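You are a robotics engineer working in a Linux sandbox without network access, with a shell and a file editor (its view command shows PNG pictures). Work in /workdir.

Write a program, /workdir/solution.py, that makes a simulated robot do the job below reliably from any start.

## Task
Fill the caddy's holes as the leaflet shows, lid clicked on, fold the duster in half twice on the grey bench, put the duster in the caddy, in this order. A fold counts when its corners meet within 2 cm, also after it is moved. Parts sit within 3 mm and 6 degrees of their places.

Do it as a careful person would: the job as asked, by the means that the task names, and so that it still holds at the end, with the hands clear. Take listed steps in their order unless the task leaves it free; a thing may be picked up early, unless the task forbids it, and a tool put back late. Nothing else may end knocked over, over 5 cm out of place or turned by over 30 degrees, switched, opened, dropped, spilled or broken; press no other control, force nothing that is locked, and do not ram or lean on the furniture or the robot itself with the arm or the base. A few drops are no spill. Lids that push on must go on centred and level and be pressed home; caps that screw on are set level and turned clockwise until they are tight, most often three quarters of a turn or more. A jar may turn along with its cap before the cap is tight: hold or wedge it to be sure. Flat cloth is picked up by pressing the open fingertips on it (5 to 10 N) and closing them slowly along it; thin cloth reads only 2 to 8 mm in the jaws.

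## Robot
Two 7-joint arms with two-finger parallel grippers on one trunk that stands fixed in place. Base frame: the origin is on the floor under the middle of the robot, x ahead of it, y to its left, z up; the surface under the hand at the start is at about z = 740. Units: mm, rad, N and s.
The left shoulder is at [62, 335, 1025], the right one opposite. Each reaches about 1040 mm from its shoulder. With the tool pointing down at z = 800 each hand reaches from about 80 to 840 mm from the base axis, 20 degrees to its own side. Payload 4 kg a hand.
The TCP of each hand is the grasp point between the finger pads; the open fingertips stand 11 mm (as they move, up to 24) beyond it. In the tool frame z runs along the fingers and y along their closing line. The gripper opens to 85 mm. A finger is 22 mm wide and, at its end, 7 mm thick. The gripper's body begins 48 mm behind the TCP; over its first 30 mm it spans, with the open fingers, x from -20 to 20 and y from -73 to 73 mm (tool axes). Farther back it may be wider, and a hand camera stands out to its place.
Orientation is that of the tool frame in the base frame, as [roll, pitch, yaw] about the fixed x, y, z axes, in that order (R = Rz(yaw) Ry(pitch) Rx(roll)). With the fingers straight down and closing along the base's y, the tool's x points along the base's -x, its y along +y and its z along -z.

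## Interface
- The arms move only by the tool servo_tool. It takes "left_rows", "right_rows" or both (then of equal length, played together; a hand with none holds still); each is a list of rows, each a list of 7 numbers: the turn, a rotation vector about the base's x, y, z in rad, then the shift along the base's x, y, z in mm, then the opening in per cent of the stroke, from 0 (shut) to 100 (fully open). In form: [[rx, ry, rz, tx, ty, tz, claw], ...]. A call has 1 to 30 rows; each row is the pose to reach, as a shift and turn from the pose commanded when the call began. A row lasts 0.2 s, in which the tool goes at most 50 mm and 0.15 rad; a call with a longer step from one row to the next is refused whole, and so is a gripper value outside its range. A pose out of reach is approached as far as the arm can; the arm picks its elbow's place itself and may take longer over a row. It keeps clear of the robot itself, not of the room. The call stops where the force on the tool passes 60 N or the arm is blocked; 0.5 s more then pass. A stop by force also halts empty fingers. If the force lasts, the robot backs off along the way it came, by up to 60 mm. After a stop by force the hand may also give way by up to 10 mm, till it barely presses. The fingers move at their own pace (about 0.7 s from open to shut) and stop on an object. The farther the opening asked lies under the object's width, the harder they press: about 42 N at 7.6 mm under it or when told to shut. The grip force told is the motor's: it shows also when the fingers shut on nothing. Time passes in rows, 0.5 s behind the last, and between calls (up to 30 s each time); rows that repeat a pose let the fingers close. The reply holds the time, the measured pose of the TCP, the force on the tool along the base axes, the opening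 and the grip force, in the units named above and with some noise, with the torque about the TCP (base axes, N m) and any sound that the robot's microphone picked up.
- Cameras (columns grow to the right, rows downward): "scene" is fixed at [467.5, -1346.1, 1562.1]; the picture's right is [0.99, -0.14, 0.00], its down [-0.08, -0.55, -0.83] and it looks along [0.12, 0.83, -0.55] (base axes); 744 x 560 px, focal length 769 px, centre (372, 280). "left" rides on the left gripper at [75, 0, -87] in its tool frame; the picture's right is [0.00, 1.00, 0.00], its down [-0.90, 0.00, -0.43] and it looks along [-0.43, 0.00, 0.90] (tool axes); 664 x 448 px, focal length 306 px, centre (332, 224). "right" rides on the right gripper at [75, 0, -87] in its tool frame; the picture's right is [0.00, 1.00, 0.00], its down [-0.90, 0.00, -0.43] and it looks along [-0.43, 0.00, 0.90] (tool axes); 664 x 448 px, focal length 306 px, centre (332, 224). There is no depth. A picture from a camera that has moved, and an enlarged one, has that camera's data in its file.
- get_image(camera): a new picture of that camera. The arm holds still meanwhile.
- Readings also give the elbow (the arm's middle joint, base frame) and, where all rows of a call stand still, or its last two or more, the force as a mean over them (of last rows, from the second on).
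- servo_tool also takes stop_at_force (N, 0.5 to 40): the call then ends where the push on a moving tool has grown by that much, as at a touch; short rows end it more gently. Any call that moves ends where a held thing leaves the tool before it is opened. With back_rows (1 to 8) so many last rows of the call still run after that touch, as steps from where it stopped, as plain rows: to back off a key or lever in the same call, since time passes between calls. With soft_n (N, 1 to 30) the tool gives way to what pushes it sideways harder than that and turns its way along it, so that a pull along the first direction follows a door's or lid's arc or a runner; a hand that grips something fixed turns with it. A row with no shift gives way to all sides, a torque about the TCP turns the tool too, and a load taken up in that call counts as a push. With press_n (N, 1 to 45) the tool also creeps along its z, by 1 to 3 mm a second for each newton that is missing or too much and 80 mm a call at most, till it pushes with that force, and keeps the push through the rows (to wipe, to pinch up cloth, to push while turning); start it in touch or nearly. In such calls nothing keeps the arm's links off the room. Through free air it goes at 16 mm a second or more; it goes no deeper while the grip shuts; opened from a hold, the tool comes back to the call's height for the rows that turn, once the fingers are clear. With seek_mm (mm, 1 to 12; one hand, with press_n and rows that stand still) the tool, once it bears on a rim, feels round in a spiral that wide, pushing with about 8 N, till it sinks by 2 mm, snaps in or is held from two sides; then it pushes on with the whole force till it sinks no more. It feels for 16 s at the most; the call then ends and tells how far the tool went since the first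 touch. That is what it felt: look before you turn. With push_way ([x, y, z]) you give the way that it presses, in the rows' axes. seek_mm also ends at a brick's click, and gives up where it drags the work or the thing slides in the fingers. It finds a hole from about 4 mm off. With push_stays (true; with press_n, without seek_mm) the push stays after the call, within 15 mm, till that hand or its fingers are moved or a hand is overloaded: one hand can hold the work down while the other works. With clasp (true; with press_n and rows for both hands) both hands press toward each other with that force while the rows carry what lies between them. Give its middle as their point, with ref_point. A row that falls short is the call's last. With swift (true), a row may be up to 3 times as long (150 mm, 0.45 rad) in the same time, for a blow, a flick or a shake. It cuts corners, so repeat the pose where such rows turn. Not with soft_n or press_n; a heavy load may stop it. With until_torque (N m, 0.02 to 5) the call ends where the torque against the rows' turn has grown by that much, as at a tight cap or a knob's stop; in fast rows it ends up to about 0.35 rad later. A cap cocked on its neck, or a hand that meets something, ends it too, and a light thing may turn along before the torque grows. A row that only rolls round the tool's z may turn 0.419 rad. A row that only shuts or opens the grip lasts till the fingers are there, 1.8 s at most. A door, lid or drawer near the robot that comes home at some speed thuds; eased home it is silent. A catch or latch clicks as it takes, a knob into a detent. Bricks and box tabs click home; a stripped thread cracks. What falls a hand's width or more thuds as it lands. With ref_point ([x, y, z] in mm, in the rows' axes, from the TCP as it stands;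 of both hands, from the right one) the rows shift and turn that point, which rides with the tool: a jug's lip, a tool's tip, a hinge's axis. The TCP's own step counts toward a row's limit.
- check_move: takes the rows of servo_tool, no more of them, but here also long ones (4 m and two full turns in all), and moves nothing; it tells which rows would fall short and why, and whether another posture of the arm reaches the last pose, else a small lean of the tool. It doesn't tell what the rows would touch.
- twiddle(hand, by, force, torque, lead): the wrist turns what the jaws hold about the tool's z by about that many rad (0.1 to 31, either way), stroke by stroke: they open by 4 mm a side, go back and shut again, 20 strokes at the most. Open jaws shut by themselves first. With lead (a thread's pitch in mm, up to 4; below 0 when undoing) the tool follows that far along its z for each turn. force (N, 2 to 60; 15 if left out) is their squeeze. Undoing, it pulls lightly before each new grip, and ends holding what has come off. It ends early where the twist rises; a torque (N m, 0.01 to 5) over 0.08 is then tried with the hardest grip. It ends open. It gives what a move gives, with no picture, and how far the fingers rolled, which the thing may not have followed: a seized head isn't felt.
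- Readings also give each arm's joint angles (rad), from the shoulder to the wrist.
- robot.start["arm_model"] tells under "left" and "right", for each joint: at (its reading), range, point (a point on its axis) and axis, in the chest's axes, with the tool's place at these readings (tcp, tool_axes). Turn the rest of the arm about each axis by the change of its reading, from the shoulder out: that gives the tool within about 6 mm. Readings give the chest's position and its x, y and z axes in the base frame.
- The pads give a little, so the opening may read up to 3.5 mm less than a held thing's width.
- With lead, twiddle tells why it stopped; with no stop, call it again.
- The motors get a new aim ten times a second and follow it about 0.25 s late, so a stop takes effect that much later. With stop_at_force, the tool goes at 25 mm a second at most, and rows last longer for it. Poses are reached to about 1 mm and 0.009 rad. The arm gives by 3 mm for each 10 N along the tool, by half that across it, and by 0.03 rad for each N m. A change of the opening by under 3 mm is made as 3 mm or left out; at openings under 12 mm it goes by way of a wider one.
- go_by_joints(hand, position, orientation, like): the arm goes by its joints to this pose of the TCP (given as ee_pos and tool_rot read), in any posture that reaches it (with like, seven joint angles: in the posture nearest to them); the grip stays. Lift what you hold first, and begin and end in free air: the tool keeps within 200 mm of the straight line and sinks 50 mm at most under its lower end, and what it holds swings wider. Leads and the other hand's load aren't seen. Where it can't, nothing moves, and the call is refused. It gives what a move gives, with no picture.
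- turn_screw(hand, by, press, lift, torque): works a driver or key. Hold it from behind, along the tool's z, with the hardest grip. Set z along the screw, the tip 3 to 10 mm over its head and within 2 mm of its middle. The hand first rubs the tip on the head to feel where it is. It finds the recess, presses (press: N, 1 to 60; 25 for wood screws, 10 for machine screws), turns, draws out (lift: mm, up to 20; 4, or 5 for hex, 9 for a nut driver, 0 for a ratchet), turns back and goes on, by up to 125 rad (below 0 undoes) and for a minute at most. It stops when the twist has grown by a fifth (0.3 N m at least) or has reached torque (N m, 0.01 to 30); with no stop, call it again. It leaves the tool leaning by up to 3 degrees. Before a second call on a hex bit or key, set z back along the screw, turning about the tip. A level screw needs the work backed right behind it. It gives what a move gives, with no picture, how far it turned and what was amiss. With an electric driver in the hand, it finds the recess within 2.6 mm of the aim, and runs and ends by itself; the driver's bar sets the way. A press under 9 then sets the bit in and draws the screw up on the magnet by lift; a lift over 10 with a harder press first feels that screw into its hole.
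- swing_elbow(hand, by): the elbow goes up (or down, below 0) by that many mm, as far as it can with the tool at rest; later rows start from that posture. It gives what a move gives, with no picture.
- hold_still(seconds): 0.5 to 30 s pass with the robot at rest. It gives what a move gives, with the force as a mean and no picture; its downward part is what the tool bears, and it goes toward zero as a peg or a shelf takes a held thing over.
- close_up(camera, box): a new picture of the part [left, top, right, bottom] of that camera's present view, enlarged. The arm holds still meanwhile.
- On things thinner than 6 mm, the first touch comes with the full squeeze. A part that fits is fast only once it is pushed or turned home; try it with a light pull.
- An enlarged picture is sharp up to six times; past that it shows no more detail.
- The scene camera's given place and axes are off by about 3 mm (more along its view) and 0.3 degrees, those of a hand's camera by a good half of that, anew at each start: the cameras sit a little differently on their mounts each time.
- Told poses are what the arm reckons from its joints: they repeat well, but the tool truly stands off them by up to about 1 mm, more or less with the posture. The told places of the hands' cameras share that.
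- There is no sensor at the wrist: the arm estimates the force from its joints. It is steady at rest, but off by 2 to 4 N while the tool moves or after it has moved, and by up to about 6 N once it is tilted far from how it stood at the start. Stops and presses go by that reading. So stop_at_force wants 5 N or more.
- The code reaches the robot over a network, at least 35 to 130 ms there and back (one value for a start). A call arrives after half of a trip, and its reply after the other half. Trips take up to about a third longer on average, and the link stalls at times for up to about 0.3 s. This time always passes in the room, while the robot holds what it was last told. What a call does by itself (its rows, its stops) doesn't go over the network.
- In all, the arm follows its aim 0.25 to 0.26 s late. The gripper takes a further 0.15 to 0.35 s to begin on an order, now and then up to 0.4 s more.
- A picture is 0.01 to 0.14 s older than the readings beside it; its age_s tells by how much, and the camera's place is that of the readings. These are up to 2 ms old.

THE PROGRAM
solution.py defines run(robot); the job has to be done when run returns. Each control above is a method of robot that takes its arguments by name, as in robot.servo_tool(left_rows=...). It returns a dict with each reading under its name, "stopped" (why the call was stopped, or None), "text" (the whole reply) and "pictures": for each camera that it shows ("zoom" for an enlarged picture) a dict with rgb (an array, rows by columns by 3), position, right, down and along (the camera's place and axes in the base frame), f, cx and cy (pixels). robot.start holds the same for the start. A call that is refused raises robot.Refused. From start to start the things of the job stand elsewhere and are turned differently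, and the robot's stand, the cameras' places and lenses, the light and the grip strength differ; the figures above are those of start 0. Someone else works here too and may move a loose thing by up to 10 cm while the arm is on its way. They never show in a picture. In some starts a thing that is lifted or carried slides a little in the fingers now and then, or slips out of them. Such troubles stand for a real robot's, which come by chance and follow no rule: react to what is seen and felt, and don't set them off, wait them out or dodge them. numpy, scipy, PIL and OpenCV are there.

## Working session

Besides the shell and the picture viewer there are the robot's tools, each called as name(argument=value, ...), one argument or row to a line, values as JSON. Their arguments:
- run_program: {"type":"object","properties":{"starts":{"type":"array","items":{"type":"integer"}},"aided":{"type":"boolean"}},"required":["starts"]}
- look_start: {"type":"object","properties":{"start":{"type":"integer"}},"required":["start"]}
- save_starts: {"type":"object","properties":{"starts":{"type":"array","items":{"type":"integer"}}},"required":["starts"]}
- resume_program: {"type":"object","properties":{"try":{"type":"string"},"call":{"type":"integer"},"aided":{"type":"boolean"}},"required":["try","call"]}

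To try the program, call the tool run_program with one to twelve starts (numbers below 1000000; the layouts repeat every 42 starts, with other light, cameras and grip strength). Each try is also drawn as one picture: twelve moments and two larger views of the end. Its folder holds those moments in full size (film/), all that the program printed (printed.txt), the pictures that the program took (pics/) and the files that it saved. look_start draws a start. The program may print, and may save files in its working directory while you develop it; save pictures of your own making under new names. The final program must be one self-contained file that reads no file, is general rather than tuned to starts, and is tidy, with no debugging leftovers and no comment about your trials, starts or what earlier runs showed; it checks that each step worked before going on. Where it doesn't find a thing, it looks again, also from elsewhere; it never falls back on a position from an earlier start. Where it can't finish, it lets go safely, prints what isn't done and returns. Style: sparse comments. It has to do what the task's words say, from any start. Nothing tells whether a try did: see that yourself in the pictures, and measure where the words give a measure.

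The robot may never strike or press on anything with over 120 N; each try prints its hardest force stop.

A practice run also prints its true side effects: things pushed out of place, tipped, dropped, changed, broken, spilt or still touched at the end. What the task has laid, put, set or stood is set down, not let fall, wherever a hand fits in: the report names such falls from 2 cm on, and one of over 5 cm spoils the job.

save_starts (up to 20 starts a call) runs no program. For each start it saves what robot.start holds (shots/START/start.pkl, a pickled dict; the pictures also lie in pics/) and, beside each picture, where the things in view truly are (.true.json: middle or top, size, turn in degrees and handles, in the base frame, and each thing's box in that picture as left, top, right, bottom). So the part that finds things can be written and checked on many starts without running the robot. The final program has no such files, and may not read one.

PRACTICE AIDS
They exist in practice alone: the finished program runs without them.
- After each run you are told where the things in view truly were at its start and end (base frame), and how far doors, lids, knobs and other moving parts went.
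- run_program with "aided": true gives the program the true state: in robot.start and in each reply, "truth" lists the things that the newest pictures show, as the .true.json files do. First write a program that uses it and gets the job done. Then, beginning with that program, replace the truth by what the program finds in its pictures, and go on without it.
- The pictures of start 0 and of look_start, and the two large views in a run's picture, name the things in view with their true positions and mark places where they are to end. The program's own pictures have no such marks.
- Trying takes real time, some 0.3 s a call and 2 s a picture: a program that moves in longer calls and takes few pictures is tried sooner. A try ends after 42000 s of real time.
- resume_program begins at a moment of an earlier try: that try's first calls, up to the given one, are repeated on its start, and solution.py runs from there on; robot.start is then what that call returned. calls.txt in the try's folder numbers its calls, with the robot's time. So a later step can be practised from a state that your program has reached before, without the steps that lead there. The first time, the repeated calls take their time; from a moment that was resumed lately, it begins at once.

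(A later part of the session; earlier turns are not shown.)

View /workdir/tmp/a.png

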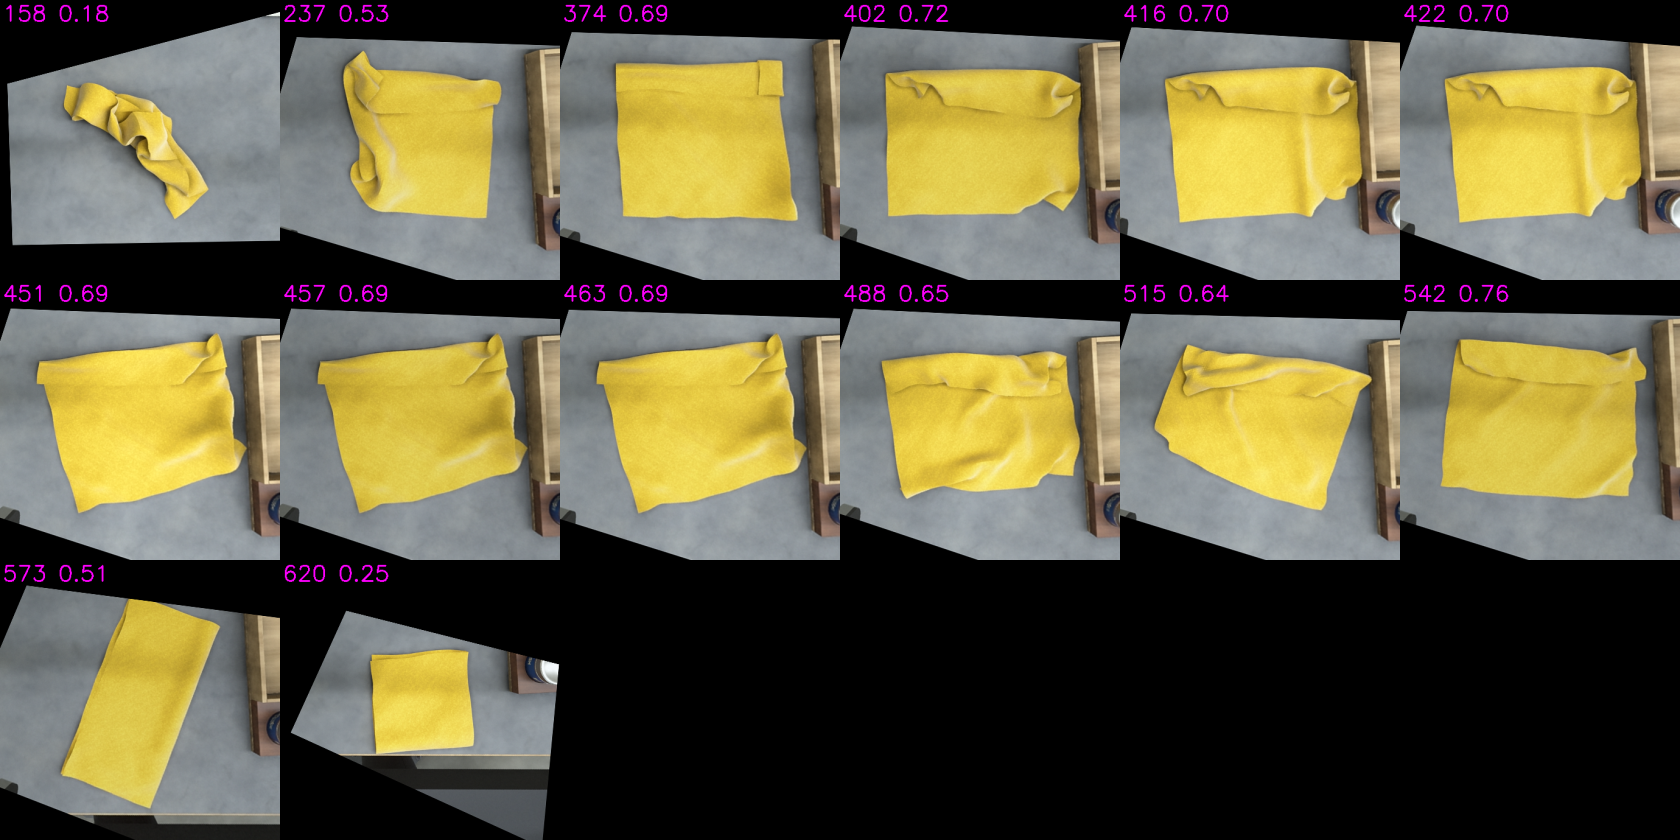

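```bash
cd /workdir && wc -l src/*.py && cat src/h_duster.py
```

```text
   317 src/a_motion.py
   396 src/b_vision.py
   418 src/c_world.py
   546 src/d_parts.py
   115 src/e_outline.py
   271 src/f_cloth.py
   285 src/g_brink.py
   454 src/h_duster.py
    28 src/i_run.py
  2830 total
OPENING = 62.0
WHOLE = CLOTH - 14
MOST_EARS = 12
Pass = collections.namedtuple("Pass", "cost spots start goal")


class Duster:
    """Spreads the duster, folds it and puts it away. An edge is a frame whose yaw points off the cloth."""

    def __init__(self, place):
        self.place, self.rig, self.hands = place, place.rig, Hands(place)
        self.middle = place.heap.mean(0) if len(place.heap) else place.bench[:2] - [150, 0]
        place.heap = place.heap[:0]
        self.folds = self.scoops = self.setbacks = self.ears = 0
        self.tried, self.released, self.balked, self.balked_folds = [], [], [], []
        self.hold, self.narrowed, self.open_way = {}, False, 0.0
        self.brink = Brink(self.hands)
        self.square = np.array([max(self.brink.x + 30, 290) + HALF, self.brink.wide.y, 0.0])
        self.far_edge = ahead(self.square, HALF - 32)

    def lookout(self, hand, point):
        options = []
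        for back, height in itertools.product(np.arange(-280, 500, 40), (440, 380, 320)):
            camera = at(point + [-30, 170 * SIDE[hand]], BENCH_Z + height)
            camera[:2] -= back * unit((camera - SHOULDER[hand])[:2])
            sight = unit(at(point, BENCH_Z) - camera)
            axes = turn(np.cross(-UP, sight)) @ tool_axes(bearing(camera - SHOULDER[hand]) / 2, 0.2)
            pos = camera - axes @ CAMERA_AT
            options.append((abs(back) / 100 - height / 100 + 30 * max(strain(hand, pos, axes) - 0.7, 0), pos, axes))
        return cheapest(options)[1:]

    def seek(self):
        place = self.place
        for middle in [place.bench[:2] + [x, y] for x in (-200, 20) for y in (0, 380, -380)]:
            with contextlib.suppress(Failed):
                return Outline([place.overlook(middle)], middle)
        raise Failed("the duster was not found")

    def level(self):
        return float(self.place.ground(self.middle)) + CLOTH_Z - BENCH_Z

    def look(self):
        """The duster's outline in two wide views and in two close ones."""
        for _ in range(3):
            aim = self.middle
            self.hands.go({hand: self.lookout(hand, aim) for hand in HANDS}, STROKE)
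            try:
                outline = Outline([self.place.picture(hand) for hand in HANDS], aim)
            except Failed:
                outline = self.seek()
            self.middle = outline.middle
            if outline.whole and norm(outline.middle - aim) < 70 or norm(outline.middle - aim) < 20:
                break
        self.brink.sight_rim(outline.views)
        radius, z = np.linalg.norm(outline.points - self.middle, axis=1).max() + 15, self.level()
        close = Outline([self.rig.peer(hand, at(self.middle, z), radius) for hand in HANDS], self.middle, z)
        cnote(self, "LOOK %d area %.2f" % (self.folds, close.area / CLOTH ** 2))
        self.place.check_caddy([view.without([], outline.points) for view in outline.views])
        return outline, close

    def doubt(self, tip):
        return tip.doubt + 0.7 * sum(norm(tip.point - spot) < 55 for spot in self.tried)

    def passes(self, cost, first, second):
        """The ways to lay the duster out from pinches at two spots."""
        for hands, flip in ((HANDS[::-1], 0), (HANDS, math.pi)):
            start = at((first + second) / 2, wrap(bearing(second - first) - math.pi / 2 + flip))
            if abs(start[2]) < 1.9:
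                yield Pass(cost + 0.1 * start[2] ** 2, dict(zip(hands, (first, second))), start, self.far_edge)

    def corner_pairs(self, outline, tips, shortest=160):
        """Passes that take the duster by what may be neighbouring corners."""
        for first, second in itertools.permutations(tips, 2):
            chord = norm(second.point - first.point)
            edge = at((first.point + second.point) / 2, bearing(second.point - first.point) - math.pi / 2)
            beyond = into(edge, outline.points)[0]
            if chord < shortest or beyond.max() > 30 - beyond.min():
                continue
            skew = abs(wrap(first.outward - edge[2] + math.pi / 4)) + abs(wrap(second.outward - edge[2] - math.pi / 4))
            again = sum(any(norm(tip.point - spot) < 80 for spot in self.released) for tip in (first, second))
            cost = self.doubt(first) + self.doubt(second) + 0.4 * skew + max(0, 280 - chord) / 22 + beyond.max() / 50
            cost += 4 * (chord > CLOTH + 15) + 7 * (again == 2) + 2.5 * again * outline.lies_open
            yield from self.passes(cost, corner_spot(first, edge[2]), corner_spot(second, edge[2]))

    def choose(self, passes, weight=0.25):
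        """The cheapest of these passes that the hands can make, with its plan in place of its spots."""
        best, self.hands.opening = Pass(math.inf, None, None, None), OPENING
        for one in sorted(passes, key=lambda one: one.cost):
            if one.cost < best.cost:
                effort, plan = self.hands.plan(one.spots, {hand: moved(spot, one.start, one.goal) for hand, spot in one.spots.items()})
                balks = sum(norm(one.spots[hand][:2] - spot[:2]) < 45 for hand, spot in self.balked if hand in one.spots)
                best = cheapest([best, one._replace(cost=one.cost + weight * effort + balks, spots=plan)])
        return best

    def take(self, chosen):
        """Pinches the duster up; two hands draw together a little as they do."""
        hands, plan = self.hands, chosen.spots
        if plan is None:
            raise Failed("no hand gets at the duster")
        note("PASS", "".join(h[0] for h in plan), chosen.cost, 0, [tipinfo(self.rig, s[0]) for s in plan.values()], "|", chosen.start, chosen.goal)
        self.tried = self.tried[-4:] + [spot[:2] for spot, _ in plan.values()]
        self.balked += [(hand, spot) for hand, (spot, _) in plan.items()]
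        hands.go(hands.over(plan, 70), hands.opening)
        middle = np.mean([spot[:2] for spot, _ in plan.values()], 0)
        hands.pinch(plan, {hand: 6 * unit(middle - spot[:2]) for hand, (spot, _) in plan.items()})
        cnote(self, "lifted")
        self.balked, self.hold, self.narrowed = [], {}, False
        for hand in hands.shut():
            roll = self.rig.roll(hand) + chosen.goal[2] - chosen.start[2]
            self.hold[hand] = moved(hands.spot(hand), chosen.start, np.zeros(3)) - (roll - np.clip(roll, -2.4, 2.4)) * UP

    def stops(self, frame, *steps):
        """The stops for the held edge at these distances ahead of a frame and heights."""
        return [(height, {hand: moved(spot, np.zeros(3), ahead(frame, by)) for hand, spot in self.hold.items()}) for by, height in steps]

    def hoist(self, start, goal, top, first=1.0):
        """Lifts the held cloth clear and brings it to the goal, turning it nearer to there where room is short."""
        shares = (0, first), (0.25, 1), (0.5, 1), (0.75, 1), (1, 1)
        turns = [start + at(shift, 0) for shift in ((0, 0), (goal - start) / 2, self.square - start, goal - start)]
        self.hands.sweep([[self.stops(one + t * (goal - one), (0, share * top))[0] for t, share in shares] for one in turns])

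    def trails(self, edge, span, *steps):
        """Lists of stops for the held edge with the hands so far apart, or else aside and closer."""
        line = self.hold["left"][:2] - self.hold["right"][:2]
        for width, aside in itertools.product((span, min(span, 260), min(span, 200)), (0, 40, -40)):
            wider = turn(edge[2] * UP) @ at((width - norm(line)) / 2 * unit(line), 0)
            for farthest in (0, -45):
                yield [(height, {hand: spot + SIDE[hand] * wider for hand, spot in spots.items()})
                       for height, spots in self.stops(edge + [0, aside, 0], *[(min(by, farthest), height) for by, height in steps])]

    def spread(self, start, goal, slack=False):
        """Hangs the held duster, takes up any slack between the hands and trails it over the bench's front edge."""
        hands, span, front = self.hands, self.hands.span() - 6, self.brink.x - 35 - goal[0]
        with contextlib.suppress(Slipped):
            self.hoist(start, ahead(goal, -200), 335, 0.6)
            span = hands.stretch(380) if slack else span
            note("span", span)
            cnote(self, "hanging")
            over_edge = self.trails(goal, span, (front, 330), (front, 140), (front + 170, 70))
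            on_bench = self.trails(goal, span, (-307, 305), (-227, 250))
            hands.sweep(on_bench if self.brink.is_tight() else itertools.chain(over_edge, on_bench), 110)
        with contextlib.suppress(Slipped):
            hands.sweep(self.trails(goal, span, (-22, 45), (0, 32)), 100, spares=(30, 0))
        self.middle, self.tried, self.released = self.square[:2], [], []

    def diagonal(self, hand):
        return ahead(at(self.square, SIDE[hand] * math.pi / 4), 200)

    def trail_alone(self, hand):
        """Hangs the duster from one hand and trails it along a diagonal of its place."""
        spot, goal = self.hands.spot(hand), self.diagonal(hand)
        self.hold = {hand: (spot[2] - goal[2]) * UP}
        self.place.park(OTHER[hand])
        self.hoist(at((spot[:2] + self.middle) / 2, goal[2]), ahead(goal, -370), 415)
        self.hands.sweep([self.stops(goal, (-370, 395), (-22 - back, 45), (-back, 32)) for back in (0, 40, 80)], 110)
        self.middle, self.tried, self.released = self.square[:2], [], []

    def set_down(self, hands):
        self.released += [self.hands.tip(hand)[:2] for hand in hands]
        self.hands.release(hands, FORWARD, 10)

    def regrips(self, tips, hand):
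        """Passes in which a hand takes a corner that has trailed freely, while the other hand keeps its hold."""
        kept = self.hands.spot(OTHER[hand])
        for tip in tips:
            line = tip.point - kept[:2]
            spot = corner_spot(tip, bearing(line) + math.copysign(math.pi / 2, wrap(tip.outward - bearing(line))))
            start = at((spot + kept) / 2, wrap(bearing(SIDE[hand] * (spot - kept)) - math.pi / 2))
            if norm(line) > 170 and line[0] < -70 and abs(start[2]) < 1.9:
                cost = tip.doubt + max(255 - norm(line), norm(line) - 290, 0) / 50 + max(0, abs(wrap(tip.outward - math.pi)) - 0.9)
                yield Pass(cost, {hand: spot}, start, self.far_edge)

    def hand_over_hand(self, chosen, keeper):
        """Makes a pass, and more of them with one hand keeping its hold, until the duster lies open or shows a whole edge.

        The hands take turns, but a fresh grip on a clean corner is kept for a second pass.
        """
        self.take(chosen)
        fresh = False
        for passes_left in range(6, -1, -1):
            free, alone = OTHER[keeper], len(self.hands.shut()) == 1
            if alone:
                dev_say("L")
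                self.trail_alone(keeper)
            else:
                self.spread(at((chosen.start[:2] + self.middle) / 2, chosen.start[2]), chosen.goal, slack=True)
                keeper, free = (keeper, free) if self.rig.width(keeper) > 0.5 else (free, keeper)
                self.set_down([free])
            with contextlib.suppress(Failed):
                self.hands.sweep([[(32, {keeper: self.hands.spot(keeper)})]], tilt=np.array([0, 0.3 * SIDE[free]]))
            self.hands.check_hold([keeper])
            self.hands.go({free: self.lookout(free, self.middle)}, STROKE)
            outline = Outline([self.place.picture(free)], self.middle)
            dev_glance(self, outline, free)
            tips = [tip for tip in outline.tips() if norm(tip.point - self.hands.tip(keeper)[:2]) > 120]
            chosen, self.middle = self.choose(self.regrips(tips, free)), outline.middle
            if not passes_left or outline.lies_open or any(one.cost < 3.3 for one in self.corner_pairs(outline, tips, WHOLE)):
                break
            if chosen.cost < (7 if alone else 4.5):
                self.take(chosen)
                fresh = not (fresh and chosen.cost < 3.5 and outline.area > 0.35 * CLOTH ** 2)
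                keeper = free if fresh else keeper
                dev_say("k%d" % (1 + fresh))
            elif alone or passes_left < 3 or outline.area > 0.31 * CLOTH ** 2:
                break
        self.set_down([keeper])

    def lay_out(self, outline, preferred=()):
        """Takes the duster up with both hands, in a preferred pass or where it promises most, and spreads it."""
        tips, chosen = outline.tips(), self.choose(preferred)
        if chosen.spots is None:
            chosen = self.choose(self.corner_pairs(outline, tips))
        if chosen.cost > 14:
            return self.fetch(tips)
        dev_say("C")
        doubts = {hand: min(tip.doubt + norm(tip.point - spot[:2]) / 20 for tip in tips) for hand, (spot, _) in chosen.spots.items()}
        self.hand_over_hand(chosen, min(HANDS, key=doubts.get))

    def single_passes(self, tips):
        for tip, hand in itertools.product(tips, HANDS):
            goal = self.diagonal(hand)
            for more, spot in [(0, diagonal_spot(tip))] + [(0.5, corner_spot(tip, tip.outward + side)) for side in (-1, 1)]:
                yield Pass(self.doubt(tip) + more, {hand: spot}, at(spot, goal[2]), goal)

    def fetch(self, tips):
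        """Takes the duster up by one of these corners, and spreads it."""
        chosen = self.choose(self.single_passes(tips))
        self.hand_over_hand(chosen, min(chosen.spots or HANDS))

    def near_corners(self, outline):
        """The corners of an edge that lies straight and flat along the bench's front, if there is one, and its length."""
        for left, right in itertools.permutations(outline.tips(), 2):
            line = left.point - right.point
            skew = abs(wrap(left.outward - bearing(line) - math.pi / 4)) + abs(wrap(right.outward - bearing(line) - 3 * math.pi / 4))
            if abs(wrap(bearing(line) - math.pi / 2)) < 0.35 and 205 < norm(line) < CLOTH + 11 and skew < 0.6:
                note("near edge", norm(line), left.doubt, right.doubt, skew, tipinfo(self.rig, left.point), tipinfo(self.rig, right.point))
                if max(left.doubt, right.doubt) < 2.2 and norm((left.point + right.point) / 2 - ahead(self.square, -HALF)[:2]) < 120:
                    return {"left": left.point, "right": right.point}, norm(line)
        return None, 0.0

    def near_ears(self, outline):
        """The turned-in corners at the near edge, if the duster lies flat."""
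        left, right = (outline.points[np.argmax(outline.points @ [-1, SIDE[hand]])] for hand in HANDS)
        edge, length = at((left + right) / 2, bearing(left - right) + math.pi / 2), norm(left - right)
        is_edge = outline.area > 0.66 * CLOTH ** 2 and -55 < length - CLOTH < 11 and abs(outline.depth(edge)) < 25
        return list(outline.dog_ears(corners_of(edge, length))) if is_edge and self.ears <= MOST_EARS else []

    def open_out(self, wide, close):
        """Folds the duster if it lies ready for that, or else frees a corner or a side of it or lays it out anew.

        A side that is turned in only falls open at the bottom, and pinching turns the held edge in. So a narrowed
        duster is first smoothed from the faces of its near edge, if the hands fit there, and then hung by a side.
        """
        (corners, length), ears = self.near_corners(wide), self.near_ears(close)
        width = CLOTH if length > WHOLE - 8 else length + 4
        is_flat, hands_fit = length > WHOLE or length > 0 and wide.lies_open, width > 250 and any(self.brink.lanes(width))
        sideways = self.setbacks < 3 and (self.narrowed and length < CLOTH - 8 or is_flat and not hands_fit)
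        is_ready = is_flat and hands_fit and not sideways and not ears
        self.scoops, self.ears = self.scoops + 1 if is_ready and self.scoops < 3 else 0, self.ears + bool(ears)
        if sideways:
            dev_say("TURN")
            pairs = self.corner_pairs(wide, wide.tips(), 270 if self.narrowed else length)
            self.lay_out(wide, [one for one in pairs if abs(one.start[2]) > 1])
        elif ears and self.ears % 3 and ears[0][0] > self.brink.x + 15:
            dev_say("N")
            self.hands.nip(ahead(ears[0], 4 * (self.ears % 3) - 13) + QUARTER)
        elif self.scoops:
            self.take_by_faces(corners, width)
        else:
            self.lay_out(wide)

    def take_by_faces(self, corners, width):
        """Takes the near corners at the bench's edge, and folds the duster if the whole edge lies between them."""
        hands, brink = self.hands, self.brink
        brink.face_to_face(width)
        self.middle, self.released = np.array([brink.x + 130, brink.lane.y]), []
        self.narrowed = brink.take_edge(corners, 200) < CLOTH - 10
        start = ahead(at((hands.tip("left") + hands.tip("right")) / 2, 0), 60)
        self.hold = {hand: np.array([0, hands.span() / 2, -math.pi / 2]) * SIDE[hand] for hand in HANDS}
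        self.narrowed and dev_say("NARROW")
        (self.smooth if self.narrowed else self.fold)(start)

    def smooth(self, start):
        self.spread(start, ahead(self.square, HALF + 10))
        self.set_down(HANDS)

    def side_edges(self):
        """Places for the open edge of the doubled duster that leave one end of it to the bench's front, with their costs."""
        brink = self.brink
        for back, aside, yaw, side in itertools.product((15, 60), range(-120, 121, 60), (-0.25, 0, 0.25), (1, -1)):
            strip = ahead(np.array([brink.x + back + 100 * abs(yaw), brink.narrow.y + aside, yaw]), HALF)
            edge = ahead(strip + side * QUARTER, HALF / 2)
            room = self.place.room_on_bench(out_of(edge, lattice(np.linspace(-HALF, 65, 4), np.linspace(-HALF, HALF, 5)))).min()
            shear = max(0, abs(aside + 300 * yaw) - 45)
            cost = back / 200 + abs(aside) / 200 + shear / 25 + 3 * abs(yaw) + (max(0, 14 - room) / 14) ** 2
            cost += 9 * (cost > 4 or room < -14) + sum(norm((edge - other) * [1, 1, 100]) < 20 for other in self.balked_folds)
            forward, stops = way(edge[2]), self.stops(edge, (55, CLOTH - 6), (-190, 180), (-DEPTH, 9))
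            for (height, spots), hand in itertools.product(stops, HANDS) if cost < 9 else ():
                effort, (pos, axes) = carrying(hand, spots[hand], height, -0.3 * forward * (height < 100))
                cost += effort / 2 + max(0, 10 - self.place.clearance(posed_arm(hand, pos, axes, 26))) / 4
                cost += 5 * max(0, abs(axes[:2, 2] @ forward + 0.25) - 0.25) * (height < 100)
            yield cost, edge

    def fold(self, start):
        """Hangs the held duster, trails its lower half onto the bench and lays the held corners on the others."""
        hands, brink = self.hands, self.brink
        edge = cheapest(self.side_edges())[1]
        note("X fold", edge, 1)
        self.balked_folds.append(edge)
        self.hoist(start, ahead(edge, 55), CLOTH + 19)
        cnote(self, "hang")
        hands.sweep([self.stops(edge, (55, CLOTH - 6), (25, CLOTH - 56), (-130, 200), (-182, 180), (-170, 132))], 90)
        self.middle, forward = ahead(edge, -HALF / 2)[:2], way(edge[2])
        cnote(self, "trailed")
        ends, ears = [], []
        for hand, corner in zip(HANDS[::-1], corners_of(edge, CLOTH)):
            with contextlib.suppress(Failed):
                outline = brink.sight(hand, corner, CLOTH_Z, 90)
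                ends.append(outline.corner(corner, 60))
                ears += outline.dog_ears([corner])
        note("far", *ends, *[np.array(into(edge, end)) for end in ends])
        if len(ends) < 2 or (ears or into(edge, ends)[0].min() < -27) and self.ears <= MOST_EARS:
            dev_say("EAR")
            self.ears += 3 - self.ears % 3
            self.balked_folds.pop()
            return self.smooth(ahead(edge, -170))
        lower = at(np.mean(ends, 0), edge[2] + wrap(bearing(ends[1] - ends[0]) - math.pi / 2 - edge[2]))
        hands.sweep([self.stops(lower, (-105, 108), (-55, 58), (-DEPTH - 3, 9))], 70, -0.3 * forward)
        self.folds, self.open_way, self.ears = 1, edge[2], 0
        self.balked_folds.pop()
        dev_held(hands)
        hands.release(HANDS, forward, DEPTH)

    def fold_again(self, corners, length):
        open_side = nearer_hand(way(self.open_way))
        with self.brink.side_by_side():
            self.middle = np.array([self.brink.x + 110, self.brink.narrow.y])
            self.brink.take_edge(corners, length, OTHER[open_side])
            self.brink.lay_on(length, open_side)
            self.folds, self.open_way = 2, SIDE[open_side] * math.pi / 4

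    def tray_routes(self, stands):
        """Ways to trail the hanging packet over a wall into the tray, as (cost, stand, direction, poses)."""
        tray = out_of(self.place.caddy, TRAY_MIDDLE)
        steps = [(-190, 270, 0), (-190, 228, 0), (-140, 200, 0), (-60, 125, -0.1), (35, 50, -0.3), (102 - CORNER_DEPTH, 18, -0.4)]
        for stand, quarter, face in itertools.product(stands, (0.5, 1.5, 2.5, 3.5), (0, math.pi)):
            cost, hand, _, slant = stand
            upright = turn(face * UP) @ leaning(-SIDE[hand] * math.pi / 2, (0, slant))
            yaw, poses = self.place.caddy[2] + quarter * math.pi / 2, []
            for forward, height, wanted in steps:
                tip, options = at(tray + forward * way(yaw), CADDY_FLOOR + height), []
                for tilt in np.arange(-0.5, 0.51, 0.1):
                    axes = turn(yaw * UP) @ rolled(upright, tilt)
                    pos = tip - fingertip(2) * axes[:, 2]
                    effort = max(strain(hand, pos + at(more * way(yaw), more), axes) for more in (0, 35))
                    options.append((abs(tilt - wanted) + 2 * effort ** 6, pos, axes))
                more, *pose = cheapest(options)
                cost += more / 2 + max(0, 12 - self.place.clearance(posed_arm(hand, *pose, 26))) / 3
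                poses.append(tuple(pose))
            hem = out_of(at(tray, yaw), lattice((-210,), (-80, 0, 80), (TRAY_TOP + 10, TRAY_TOP + 150)))
            cost += max(0, 15 - self.place.leaflet_distance(hem).min()) / 5
            yield cost + 4.5 * (face == 0) + 3 * (quarter < 2), stand, way(yaw), poses

    def stow(self, corner):
        """Takes the folded duster by its open corner and lays it in the tray."""
        place, brink, rig = self.place, self.brink, self.rig
        place.seek_caddy()
        stand, direction, poses = cheapest(self.tray_routes([cheapest(brink.corner_stands(hand)) for hand in HANDS]))[1:]
        hand, y, slant = stand[1:]
        note("X stow", hand, slant, direction, poses[0][1][:2, 1] @ direction, y, stand[0], wrap(bearing(direction) - place.caddy[2]))
        brink.present(corner, y)
        self.middle, self.open_way = np.array([brink.x + 80, y]), math.pi
        cnote(self, "drawn")
        brink.take_corner(hand, y, slant)
        self.folds = 0
        cnote(self, "hang")
        zoom_scene(rig, self.hands.tip(hand) - 90 * UP, 130)
        below = (self.hands.tip(hand) + lattice((0,), (-50, 0, 50), (-170, -110, -50)) - rig.pos(hand)) @ rig.axes(hand)
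        for _ in range(3):
            place.travel(hand, *poses[0], load=np.c_[below, np.full(len(below), 25)])
            planned = place.caddy
            if not place.find_caddy([place.picture(hand)]):
                place.find_caddy([place.picture("scene")])
            if norm((place.caddy - planned)[:2]) < 6:
                break
            direction, poses = cheapest(self.tray_routes([stand]))[2:]
        self.middle = out_of(place.caddy, TRAY_MIDDLE)
        rig.follow({hand: poses[1:]}, speed=70)
        zoom_scene(rig, at(self.middle, 760), 130)
        self.hands.release([hand], direction, CORNER_DEPTH - 10, 10)
        self.folds, self.open_way = 2, bearing(direction)
        place.unwind(hand)

    def corners_meet(self, corner):
        """Looks closely, and twice if in doubt, whether the layers' corners lie together."""
        z, aim, gaps = self.level(), ahead(corner, -17), []
        for slant in (0.55, 0.25):
            with contextlib.suppress(Failed):
                self.place.overlook(aim, 230, slant=-slant * way(corner[2]))
            gaps.append(corner_gap(self.rig.peer(nearer_hand(aim), at(aim, z), 55), corner, z))
            dev_gap(self, corner, z, gaps[-1])
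            if np.mean(gaps) < 16.6:
                return True
        return False

    def is_neat(self, outline, size, corners):
        """Whether the duster has the shape that its folds should give it, with its corners together."""
        if self.folds == 0 or np.abs(size - 1.025 * np.array([CLOTH / self.folds, HALF])).max() > 9.5:
            return False
        return outline.area > (0.975 - 0.03 * self.folds) * size.prod() and all(map(self.corners_meet, corners))

    def unfold(self, outline, loose, in_tray):
        """Opens the duster again by its top layer, pinching well inside the loose corners."""
        inner = [Tip(ahead(corner, -28)[:2], corner[2], 1.0, 0) for corner in loose if self.folds and outline.depth(ahead(corner, -50)) > 10]
        self.folds, self.tried, self.released = 0, self.tried if self.folds == 0 else [], []
        if in_tray or len(inner) == len(loose) == 1:
            self.fetch(inner + [tip._replace(doubt=tip.doubt + 2) for tip in outline.tips()])
        else:
            self.lay_out(outline, self.corner_pairs(outline, inner))

    def advance(self):
        """Looks at the duster and takes it one step on, or back if the last one went wrong; tells whether it is put away."""
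        wide, close = self.look()
        frame, size = close.box(0.0)
        in_tray = self.place.ground(frame) != BENCH_Z
        corners = [at(out_of(frame, size / 2 * signs), frame[2] + bearing(signs)) for signs in lattice((-1, 1), (-1, 1))]
        loose = sorted(corners, key=lambda corner: abs(wrap(corner[2] - self.open_way)))[:3 - self.folds]
        dev_neat(self, close, frame, size)
        if self.folds == 0 and not in_tray:
            self.open_out(wide, close)
        elif self.setbacks > 4 or not self.is_neat(close, size, loose):
            note("NOT NEAT")
            self.unfold(wide, loose, in_tray)
        elif self.folds == 1:
            near = corners_of(ahead(frame + [0, 0, math.pi], size[0] / 2), size[1])
            self.fold_again({hand: close.corner(corner, 60) for hand, corner in zip(HANDS, near)}, size[0])
        elif not in_tray:
            self.stow(at(close.corner(loose[0], 40), loose[0][2]))
        else:
            return True
        return False

    def put_away(self):
        for _ in range(60):
            try:
                if self.advance():
                    return
                self.setbacks = 0
            except Failed as trouble:
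                print(f"{trouble}; trying again")
                dev_trouble(self, trouble)
                self.setbacks += 1
                self.hands.let_go(self.square[:2])
        raise Failed("the duster could not be folded and put away")
```

```bash
cd /workdir && cat src/g_brink.py && cat src/i_run.py
```

```text
PLATE_EDGE = 160.0
INSET = 14.0
OVERHANG = 16.0
DEPTH = 16.0
CORNER_OVERHANG = 26.0
CORNER_DEPTH = 26.0
QUARTER = np.array([0, 0, math.pi / 2])
FORWARD = np.array([1.0, 0.0])
Lane = collections.namedtuple("Lane", "cost y width tilt upright")


def rolled(axes, angle):
    """A tool orientation with its fingertips swung away from the robot."""
    return turn([0, -angle, 0]) @ axes


class Brink:
    """Work at the bench's front edge, where a finger gets under all layers of the cloth that stands out over it.

    A step is the forward shift and the height of the nearer fingertip from a hand's point, and the hand's tilt.
    """

    def __init__(self, hands):
        self.hands, self.place, self.rig = hands, hands.place, hands.rig
        bench = self.place.bench
        self.x = bench[0] - BENCH_HALF[0] + bench[1] * bench[2]
        self.upright, self.points, self.insets, self.misses = {}, {}, {}, 0
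        self.wide, self.narrow = (cheapest(self.lanes(width)) for width in (CLOTH, HALF))
        self.lane = self.narrow

    def sight_rim(self, views):
        """Takes the edge's exact place from the light rim along it."""
        xs, found = self.place.bench[0] - BENCH_HALF[0] + np.arange(-14, 20, 0.25), []
        for view in views:
            pixels = view.project(lattice(xs, np.arange(-200, 260, 10), [BENCH_Z]).reshape(len(xs), -1, 3))
            tones = sample(view.tones, pixels)[:, (sample(view.open, pixels) > 0.9).all(0)]
            if tones.shape[1] > 15:
                light = np.median(tones[..., 0] + tones[..., 2], 1)
                ridge = light[12:-12] - np.maximum(light[:-24], light[24:])
                found += [xs[12 + ridge.argmax()] - 3.5] * bool(ridge.max() > 0.08)
        if len(found) == len(views):
            self.x = np.mean(found)

    def is_tight(self):
        return self.x < PLATE_EDGE + 85

    def pose(self, hand, step, width=2.0):
        forward, height, tilt = step
        if self.is_tight():  # the nearer finger has to stay clear of the robot's plate
            floor = 35 * self.upright[hand][1, 2] ** 2 - 43.5
            tilt = min(tilt, max(0.4, (height - floor) / 50)) if width == STROKE else tilt
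            height = max(height, floor + 50 * tilt)
            nearest = PLATE_EDGE + np.interp(height, (-19, -10, 0, 25), (31, 25.5, 19, -40)) + (STROKE - width) / 2
            forward = max(forward, nearest - self.points[hand][0])
        axes = rolled(self.upright[hand], tilt)
        tip = at(self.points[hand] + forward * FORWARD, BENCH_Z + height)
        return tip + width / 2 * rolled(np.eye(3), tilt)[:, 0] - fingertip(width) * axes[:, 2], axes

    def effort(self, hand, point, upright, step):
        """The cost of a step for a hand that stands so at this point, and the balls that it fills."""
        self.points, self.upright = {hand: np.array(point)}, {hand: upright}
        pose = self.pose(hand, step)
        worst, balls = strain(hand, *pose), placed(hand_balls(70), *pose)
        return 50 * worst if worst > 1.1 else worst ** 4 + max(0, 15 - self.place.clearance(balls)) / 4, balls

    def lanes(self, width):
        """The places along the edge where both hands can take cloth of this width; cameras face inward where they fit."""
        for y, tilt in itertools.product(np.arange(-160, 241, 20), (0.5, 0.45, 0.4, 0.35)):
            room = self.place.room_on_bench(lattice(np.linspace(40, CLOTH - 10, 7), np.linspace(-width, width, 5) / 2) + [self.x, y]).min()
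            cost = 12 * (0.5 - tilt) + abs(y) / 300 + (max(0, (35 if width == HALF else 15) - room) / 18) ** 2
            options = {hand: [] for hand in HANDS}
            for hand, wrist in itertools.product(HANDS, np.arange(-176, 600, 12)) if cost < 6 else ():
                tip = y + (width / 2 - INSET) * SIDE[hand]
                if abs(tip - wrist * SIDE[hand]) < 200:
                    slant = math.asin((tip - wrist * SIDE[hand]) / (WRIST_TO_TCP + fingertip(2)))
                    upright = leaning(SIDE[hand] * math.copysign(math.pi / 2, 200 - width), (0, slant))
                    effort, balls = self.effort(hand, (self.x, tip), upright, (-7, 5, tilt))
                    options[hand] += [(effort + abs(slant) + 5 * slant ** 2, upright, balls)] * bool(effort < 4)
            for left, right in sorted(itertools.product(*options.values()), key=lambda pair: pair[0][0] + pair[1][0]):
                if gap(left[2], right[2]) > (14 if width > HALF else -5):
                    yield Lane(cost + left[0] + right[0], y, width, tilt, {"left": left[1], "right": right[1]})
                    break

    def splayed(self, span):
        """The upright stances in which the hands keep off each other with their fingertips so far apart."""
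        return {hand: turn([-SIDE[hand] * max(0, 126 - span) / 500, 0, 0]) @ axes for hand, axes in self.lane.upright.items()}

    def pair_up(self, span=None):
        span = span or self.lane.width - 2 * INSET
        self.upright = self.splayed(span)
        self.points = {hand: np.array([self.x, self.lane.y + span / 2 * SIDE[hand]]) for hand in HANDS}

    def go(self, *steps, width=0.0, speed=70):
        routes = {hand: [self.pose(hand, step, max(width, 2)) for step in steps] for hand in self.points}
        self.rig.reach(routes, dict.fromkeys(routes, width), speed)

    def easy(self, forward, height, tilt):
        """The step with the tilt nearest to this one that the arms reach with ease."""
        def cost(step):
            return abs(step[2] - tilt) + 2 * max(strain(hand, *self.pose(hand, step)) for hand in self.points) ** 6
        return min(((forward, height, other) for other in np.arange(-0.6, 0.61, 0.05)), key=cost)

    def face_to_face(self, width):
        """Brings the hands over the wide lane with their elbows out."""
        self.lane = self.wide if width == CLOTH else cheapest(self.lanes(width))
        self.pair_up()
        step = self.easy(40, 110, 0.2)
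        self.hands.go({hand: (self.pose(hand, step)[0], tool_axes(-SIDE[hand])) for hand in HANDS}, 4)
        self.go(step, width=4, speed=185)
        for hand in HANDS:
            self.rig.unwind(hand, *self.pose(hand, step), plain_posture(hand, *self.pose(hand, step), 0.45))

    @contextlib.contextmanager
    def side_by_side(self):
        """Has the hands over the narrow lane with their wrists bent backward, which lets them tilt both ways there."""
        rig, self.lane = self.rig, self.narrow
        apart = {hand: (at((430, 230 * SIDE[hand]), 960), leaning(SIDE[hand] * math.pi / 2, 0.15 * FORWARD)) for hand in HANDS}
        self.hands.go({hand: (pos, tool_axes(0.0)) for hand, (pos, _) in apart.items()}, 4)
        try:
            for hand, pose in apart.items():
                rig.unwind(hand, *pose, backhand_posture(hand, *pose, np.interp(self.x, (265, 365), (0.8, 0.55))))
            self.pair_up()
            self.go(self.easy(40, 110, 0.2), width=4, speed=185)
            yield
        finally:
            if rig.claw["left"] == 0:
                with contextlib.suppress(Failed):
                    self.pair_up()
                    self.go(self.easy(60, 120, 0.2), self.easy(200, 30, 0))
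                rig.jaws(dict.fromkeys(HANDS, 40), 3)
            rig.follow({hand: [(at(rig.pos(hand), max(rig.pos(hand)[2], 860)), None), pose] for hand, pose in apart.items()})
            for (hand, (pos, _)), more in itertools.product(apart.items(), (0, 60, 120)):
                if rig.joints(hand)[5] < 0:
                    with contextlib.suppress(Failed):
                        rig.unwind(hand, pos + [more, more * SIDE[hand], more], tool_axes(0.0))

    def draw(self, corners, inset, overhang, stretch=0.0):
        """Slides the cloth with the shut fingertips until these corners of it stand out over the edge."""
        rig, line = self.rig, corners["left"] - corners["right"]
        start = np.array([*np.mean(list(corners.values()), 0), wrap(bearing(line) - math.pi / 2), norm(line)])
        goal = np.array([self.x - overhang, self.lane.y, 0, np.clip(self.lane.width - 4, norm(line), norm(line) + stretch)])

        def poses(frame, height):
            spin, reach = turn(frame[2] * UP), frame[3] / 2 - 16
            return {hand: tip_pose(at(out_of(frame, (inset, reach * SIDE[hand])), BENCH_Z + height), spin @ rolled(axes, 0.15))
                    for hand, axes in self.splayed(2 * reach).items()}
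        rig.reach({hand: [(at(rig.pos(hand), max(rig.pos(hand)[2], pos[2])), None), (pos, axes)]
                   for hand, (pos, axes) in poses(start, 45).items()}, dict.fromkeys(HANDS, 4))
        for height, speed in ((12, 80), (4, 14)):
            rig.follow({hand: [pose] for hand, pose in poses(start, height).items()}, speed=speed)
        rig.jaws(dict.fromkeys(HANDS, 4), **PRESS)
        sunk = {hand: rig.pos(hand)[2] - pos[2] for hand, (pos, _) in poses(start, 4).items()}
        rows = [poses(start + t * (goal - start), 4) for t in [*eased(3 + int(norm((goal - start) * [1, 1, 250, 1]) / 9)), 1]]
        rig.play({hand: [(row[hand][0] + sunk[hand] * UP, row[hand][1], 4) for row in rows] for hand in HANDS}, **PRESS)
        self.hands.lift(HANDS, 40)

    def sight(self, hand, point, z, radius=70):
        return Outline([self.rig.peer(hand, at(point, z), radius)], point[:2], z, 300)

    def scoop(self, depth, path, tilt):
        """Raises the overhanging edge at the hands' points with the nearer fingers and shuts the others on it.

        The path gives the heights and the forward shifts of the place on the pads, so deep in the jaws, that meets the edge.
        """
        droop, rise = -path[0][0], path[0][-1]
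        width = min(STROKE, (depth + droop + 4) / math.sin(tilt))
        forward, low = depth * math.sin(tilt), -depth * math.cos(tilt)
        self.go((forward - 22, 25, tilt), (forward - 14, low - droop / 2, tilt), (forward - 2, low - droop, tilt), width=width)
        rows = [((forward + np.interp(h, *path), low + h, tilt), width, width) for h in np.linspace(-droop, rise, 12)]
        (forward, height, _), count = rows[-1][0], int(width / 3.3)
        for row in range(count + 3):
            asked, now = np.interp((row + 1, row - 0.5), (0, count), (width, 0))
            rows.append(((forward + max(0, 5 - now / 2), height + max(0, 3 - now / 4), tilt), max(now, 2), asked))
        for some in (rows[:12], rows[12:]):
            self.rig.play({hand: [(*self.pose(hand, step, now), asked) for step, now, asked in some] for hand in self.points})
        if max(map(self.rig.width, self.points)) > 8:
            self.rig.jaws(dict.fromkeys(self.points, 0), 4)
        note("scooped", list(map(self.rig.width, self.points)))
        if not all(0.5 < self.rig.width(hand) < 8 for hand in self.points):
            self.misses += 1
            self.go((forward + 6, height, tilt), width=30)
            self.go((-14, height - 10, tilt), (-20, height + 30, tilt), width=width)
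            raise Failed("the duster's edge did not come into the jaws")
        self.misses = 0

    def overhang(self, outline, y):
        """The outermost point of the cloth in the way of a finger at y."""
        return np.array([outline.points[np.abs(outline.points[:, 1] - y) < 9, 0].min(initial=self.x + 30), y])

    def end_corners(self, x):
        return dict(zip(HANDS, corners_of(np.array([x, self.lane.y, math.pi]), self.lane.width - 4)))

    def draw_back(self, inset, overhang=OVERHANG):
        """Slides overhanging cloth back onto the bench, pressing so far in from its edge."""
        self.draw({hand: corner[:2] for hand, corner in self.end_corners(self.x - overhang).items()}, inset, -35)

    def take_edge(self, corners, length, fold_side=None):
        """Draws two corners of the cloth out over the edge and takes them by their faces, keeping off the bulge of a fold.

        Gives the distance between the corners.
        """
        self.insets = {hand: (40.0 if hand == fold_side else INSET + 2) + 5 * (self.misses % 3) for hand in HANDS}
        overhang = OVERHANG + (0, 5, 2)[self.misses % 3]
        try:
            for _ in range(2):
                self.draw(corners, 50 if fold_side else 36, overhang, 35)
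                cnote(self, "drawn")
                self.pair_up()
                self.go((-35, 25, self.lane.tilt), width=70, speed=120)
                for hand, corner in self.end_corners(self.x - overhang).items():
                    outline = self.sight(hand, corner, CLOTH_Z)
                    corners[hand] = outline.corner(corner, 40)
                    self.points[hand] = self.overhang(outline, corners[hand][1] - self.insets[hand] * SIDE[hand])
                note("near", self.x, *self.points.values())
                width, overhangs = norm(corners["left"] - corners["right"]), all(x < self.x - 9 for x, _ in self.points.values())
                if overhangs and width > self.lane.width - (16 if fold_side else 10):
                    break
            if not overhangs or width < self.lane.width - (16 if fold_side else 30):
                raise Failed("the duster does not stand out flat over the edge")
            self.points = {hand: np.array([min(x, self.x - 11), y]) for hand, (x, y) in self.points.items()}
            span = self.points["left"][1] - self.points["right"][1]
            self.upright = self.splayed(span)
            self.scoop(DEPTH, ((-14, 0, 14, 18), (-2, 0, 1, 4)), self.lane.tilt)
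        except Failed:
            self.draw_back(length - 60)
            raise
        self.pair_up(span)
        self.go((-5, 80, 0.3), (-20, 180, 0.05), (30, 155, 0), speed=90)
        self.hands.check_hold(HANDS)
        for hand in HANDS:
            if self.lane is not self.narrow and self.rig.joints(hand)[2] > 0:  # the elbow has swung inward
                self.place.straighten(hand, 0)
        cnote(self, "high")
        return width

    def lay_on(self, length, leader):
        """Lays the held end of a strip on its other end, the leading hand's corner most exactly."""
        span, far = self.points["left"][1] - self.points["right"][1], np.array([self.x + length - 140, self.lane.y, 0])
        corners = {hand: self.sight(hand, corner, CLOTH_Z, 90).corner(corner, 55) for hand, corner in zip(HANDS[::-1], corners_of(far, HALF))}
        note("far", *corners.values())
        side = corners[leader][1] - self.insets[leader] * SIDE[leader]
        self.points = {hand: np.array([corners[hand][0] - DEPTH - 11, side + (hand != leader) * span * SIDE[hand]]) for hand in HANDS}
        tilt = self.easy(25, 40, -0.6)[2]
        self.go(self.easy(-65, 110, -0.3), (-20, 55, tilt), (0, 20, tilt))
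        dev_held(self.hands)
        self.hands.release(HANDS, FORWARD, DEPTH)

    def corner_stands(self, hand):
        """Where along the edge and how slanted a hand can take the corner of a packet, as (cost, hand, y, slant)."""
        for y, slant in lattice(self.narrow.y + np.arange(-160, 161, 20), np.arange(-4, 5) / 10):
            room = self.place.room_on_bench(lattice(self.x + np.array([135, 180]), [y])).min()
            effort = self.effort(hand, (self.x, y), leaning(-SIDE[hand] * math.pi / 2, (0, slant)), (10, 32, 0.5))[0]
            yield 2 * effort + 8 * abs(slant) + abs(y - self.narrow.y) / 200 + max(0, 130 - room) / 8, hand, y, slant

    def present(self, corner, y):
        """Turns the packet under the open fingertips until this corner of it stands out over the edge."""
        rig, hands = self.rig, self.hands
        start = ahead(corner, -92)
        goal = np.array([self.x - CORNER_OVERHANG + 92, y, start[2] + wrap(math.pi - start[2])])
        (hand, (_, axes)), = hands.alight(start + QUARTER, goal + QUARTER, STROKE, 4).items()
        offset, turned = rig.pos(hand) - at(start, 0), goal + [45, 0, 0]
        rows = [start + t * (turned - start) for t in eased(30)] + [turned + t * (goal - turned) for t in [*eased(8), 1]]
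        spins = [turn((row[2] - start[2]) * UP) for row in rows]
        rig.play({hand: [(at(row, 0) + spin @ offset, spin @ axes, STROKE) for row, spin in zip(rows, spins)]}, **PRESS)
        hands.lift([hand], 120)

    def take_corner(self, hand, y, slant):
        """Takes the overhanging corner of the packet, all layers of it, and lifts it until the packet hangs."""
        self.upright = {hand: leaning(-SIDE[hand] * math.pi / 2, (0, slant))}
        self.points = {hand: np.array([self.x - CORNER_OVERHANG, y])}
        high = self.pose(hand, (30, 150, 0.5), STROKE)
        self.place.park(OTHER[hand])
        self.rig.unwind(hand, *high, plain_posture(hand, *high, 0.3))
        self.go((-15, 35, 0.5), width=STROKE, speed=120)
        outline = self.sight(hand, self.points[hand] + 20 * FORWARD, CLOTH_Z + 1, 90)
        near = outline.points[np.linalg.norm(outline.points - self.points[hand], axis=1) < 60]
        if abs(near[:, 0].min(initial=self.x) - self.x + CORNER_OVERHANG) > 12:
            raise Failed("the duster does not stand out over the edge")
        self.points[hand] = np.array([near[:, 0].min(), ((near @ [-1, 1]).max() - (near @ [-1, -1]).max()) / 2])
        note("corner", self.x, self.points[hand])
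        self.scoop(CORNER_DEPTH, ((-16, 0, 20, 36), (-2, 0, 2, 9)), 0.5)
        dev_held(self.hands)
        self.points[hand][0] = self.x
        self.go((15, 80, 0.3), self.easy(70, 170, 0.1), self.easy(110, 270, 0), speed=90)
        self.hands.check_hold([hand])
def stand_clear(place):
    """Sets down what the hands still hold and parks them."""
    for hand in HANDS:
        with contextlib.suppress(Failed):
            place.unload(hand)
            place.park(hand)


def run(robot):
    place = Workplace(Rig(robot))
    filler, duster_is_away = Filler(place), False
    try:
        place.find_parts(place.survey())
        filler.fill()
        stand_clear(place)
        dev_filled(place)
        Duster(place).put_away()
        duster_is_away = True
        filler.fill()
    except Failed as trouble:
        print(f"Stopping: {trouble}.")
    finally:
        stand_clear(place)
    for name in PARTS:
        if name not in filler.fitted:
            print(f"Not done: the {name} is not in its place.")
    if not duster_is_away:
        print("Not done: the duster does not lie folded twice in the caddy.")
```

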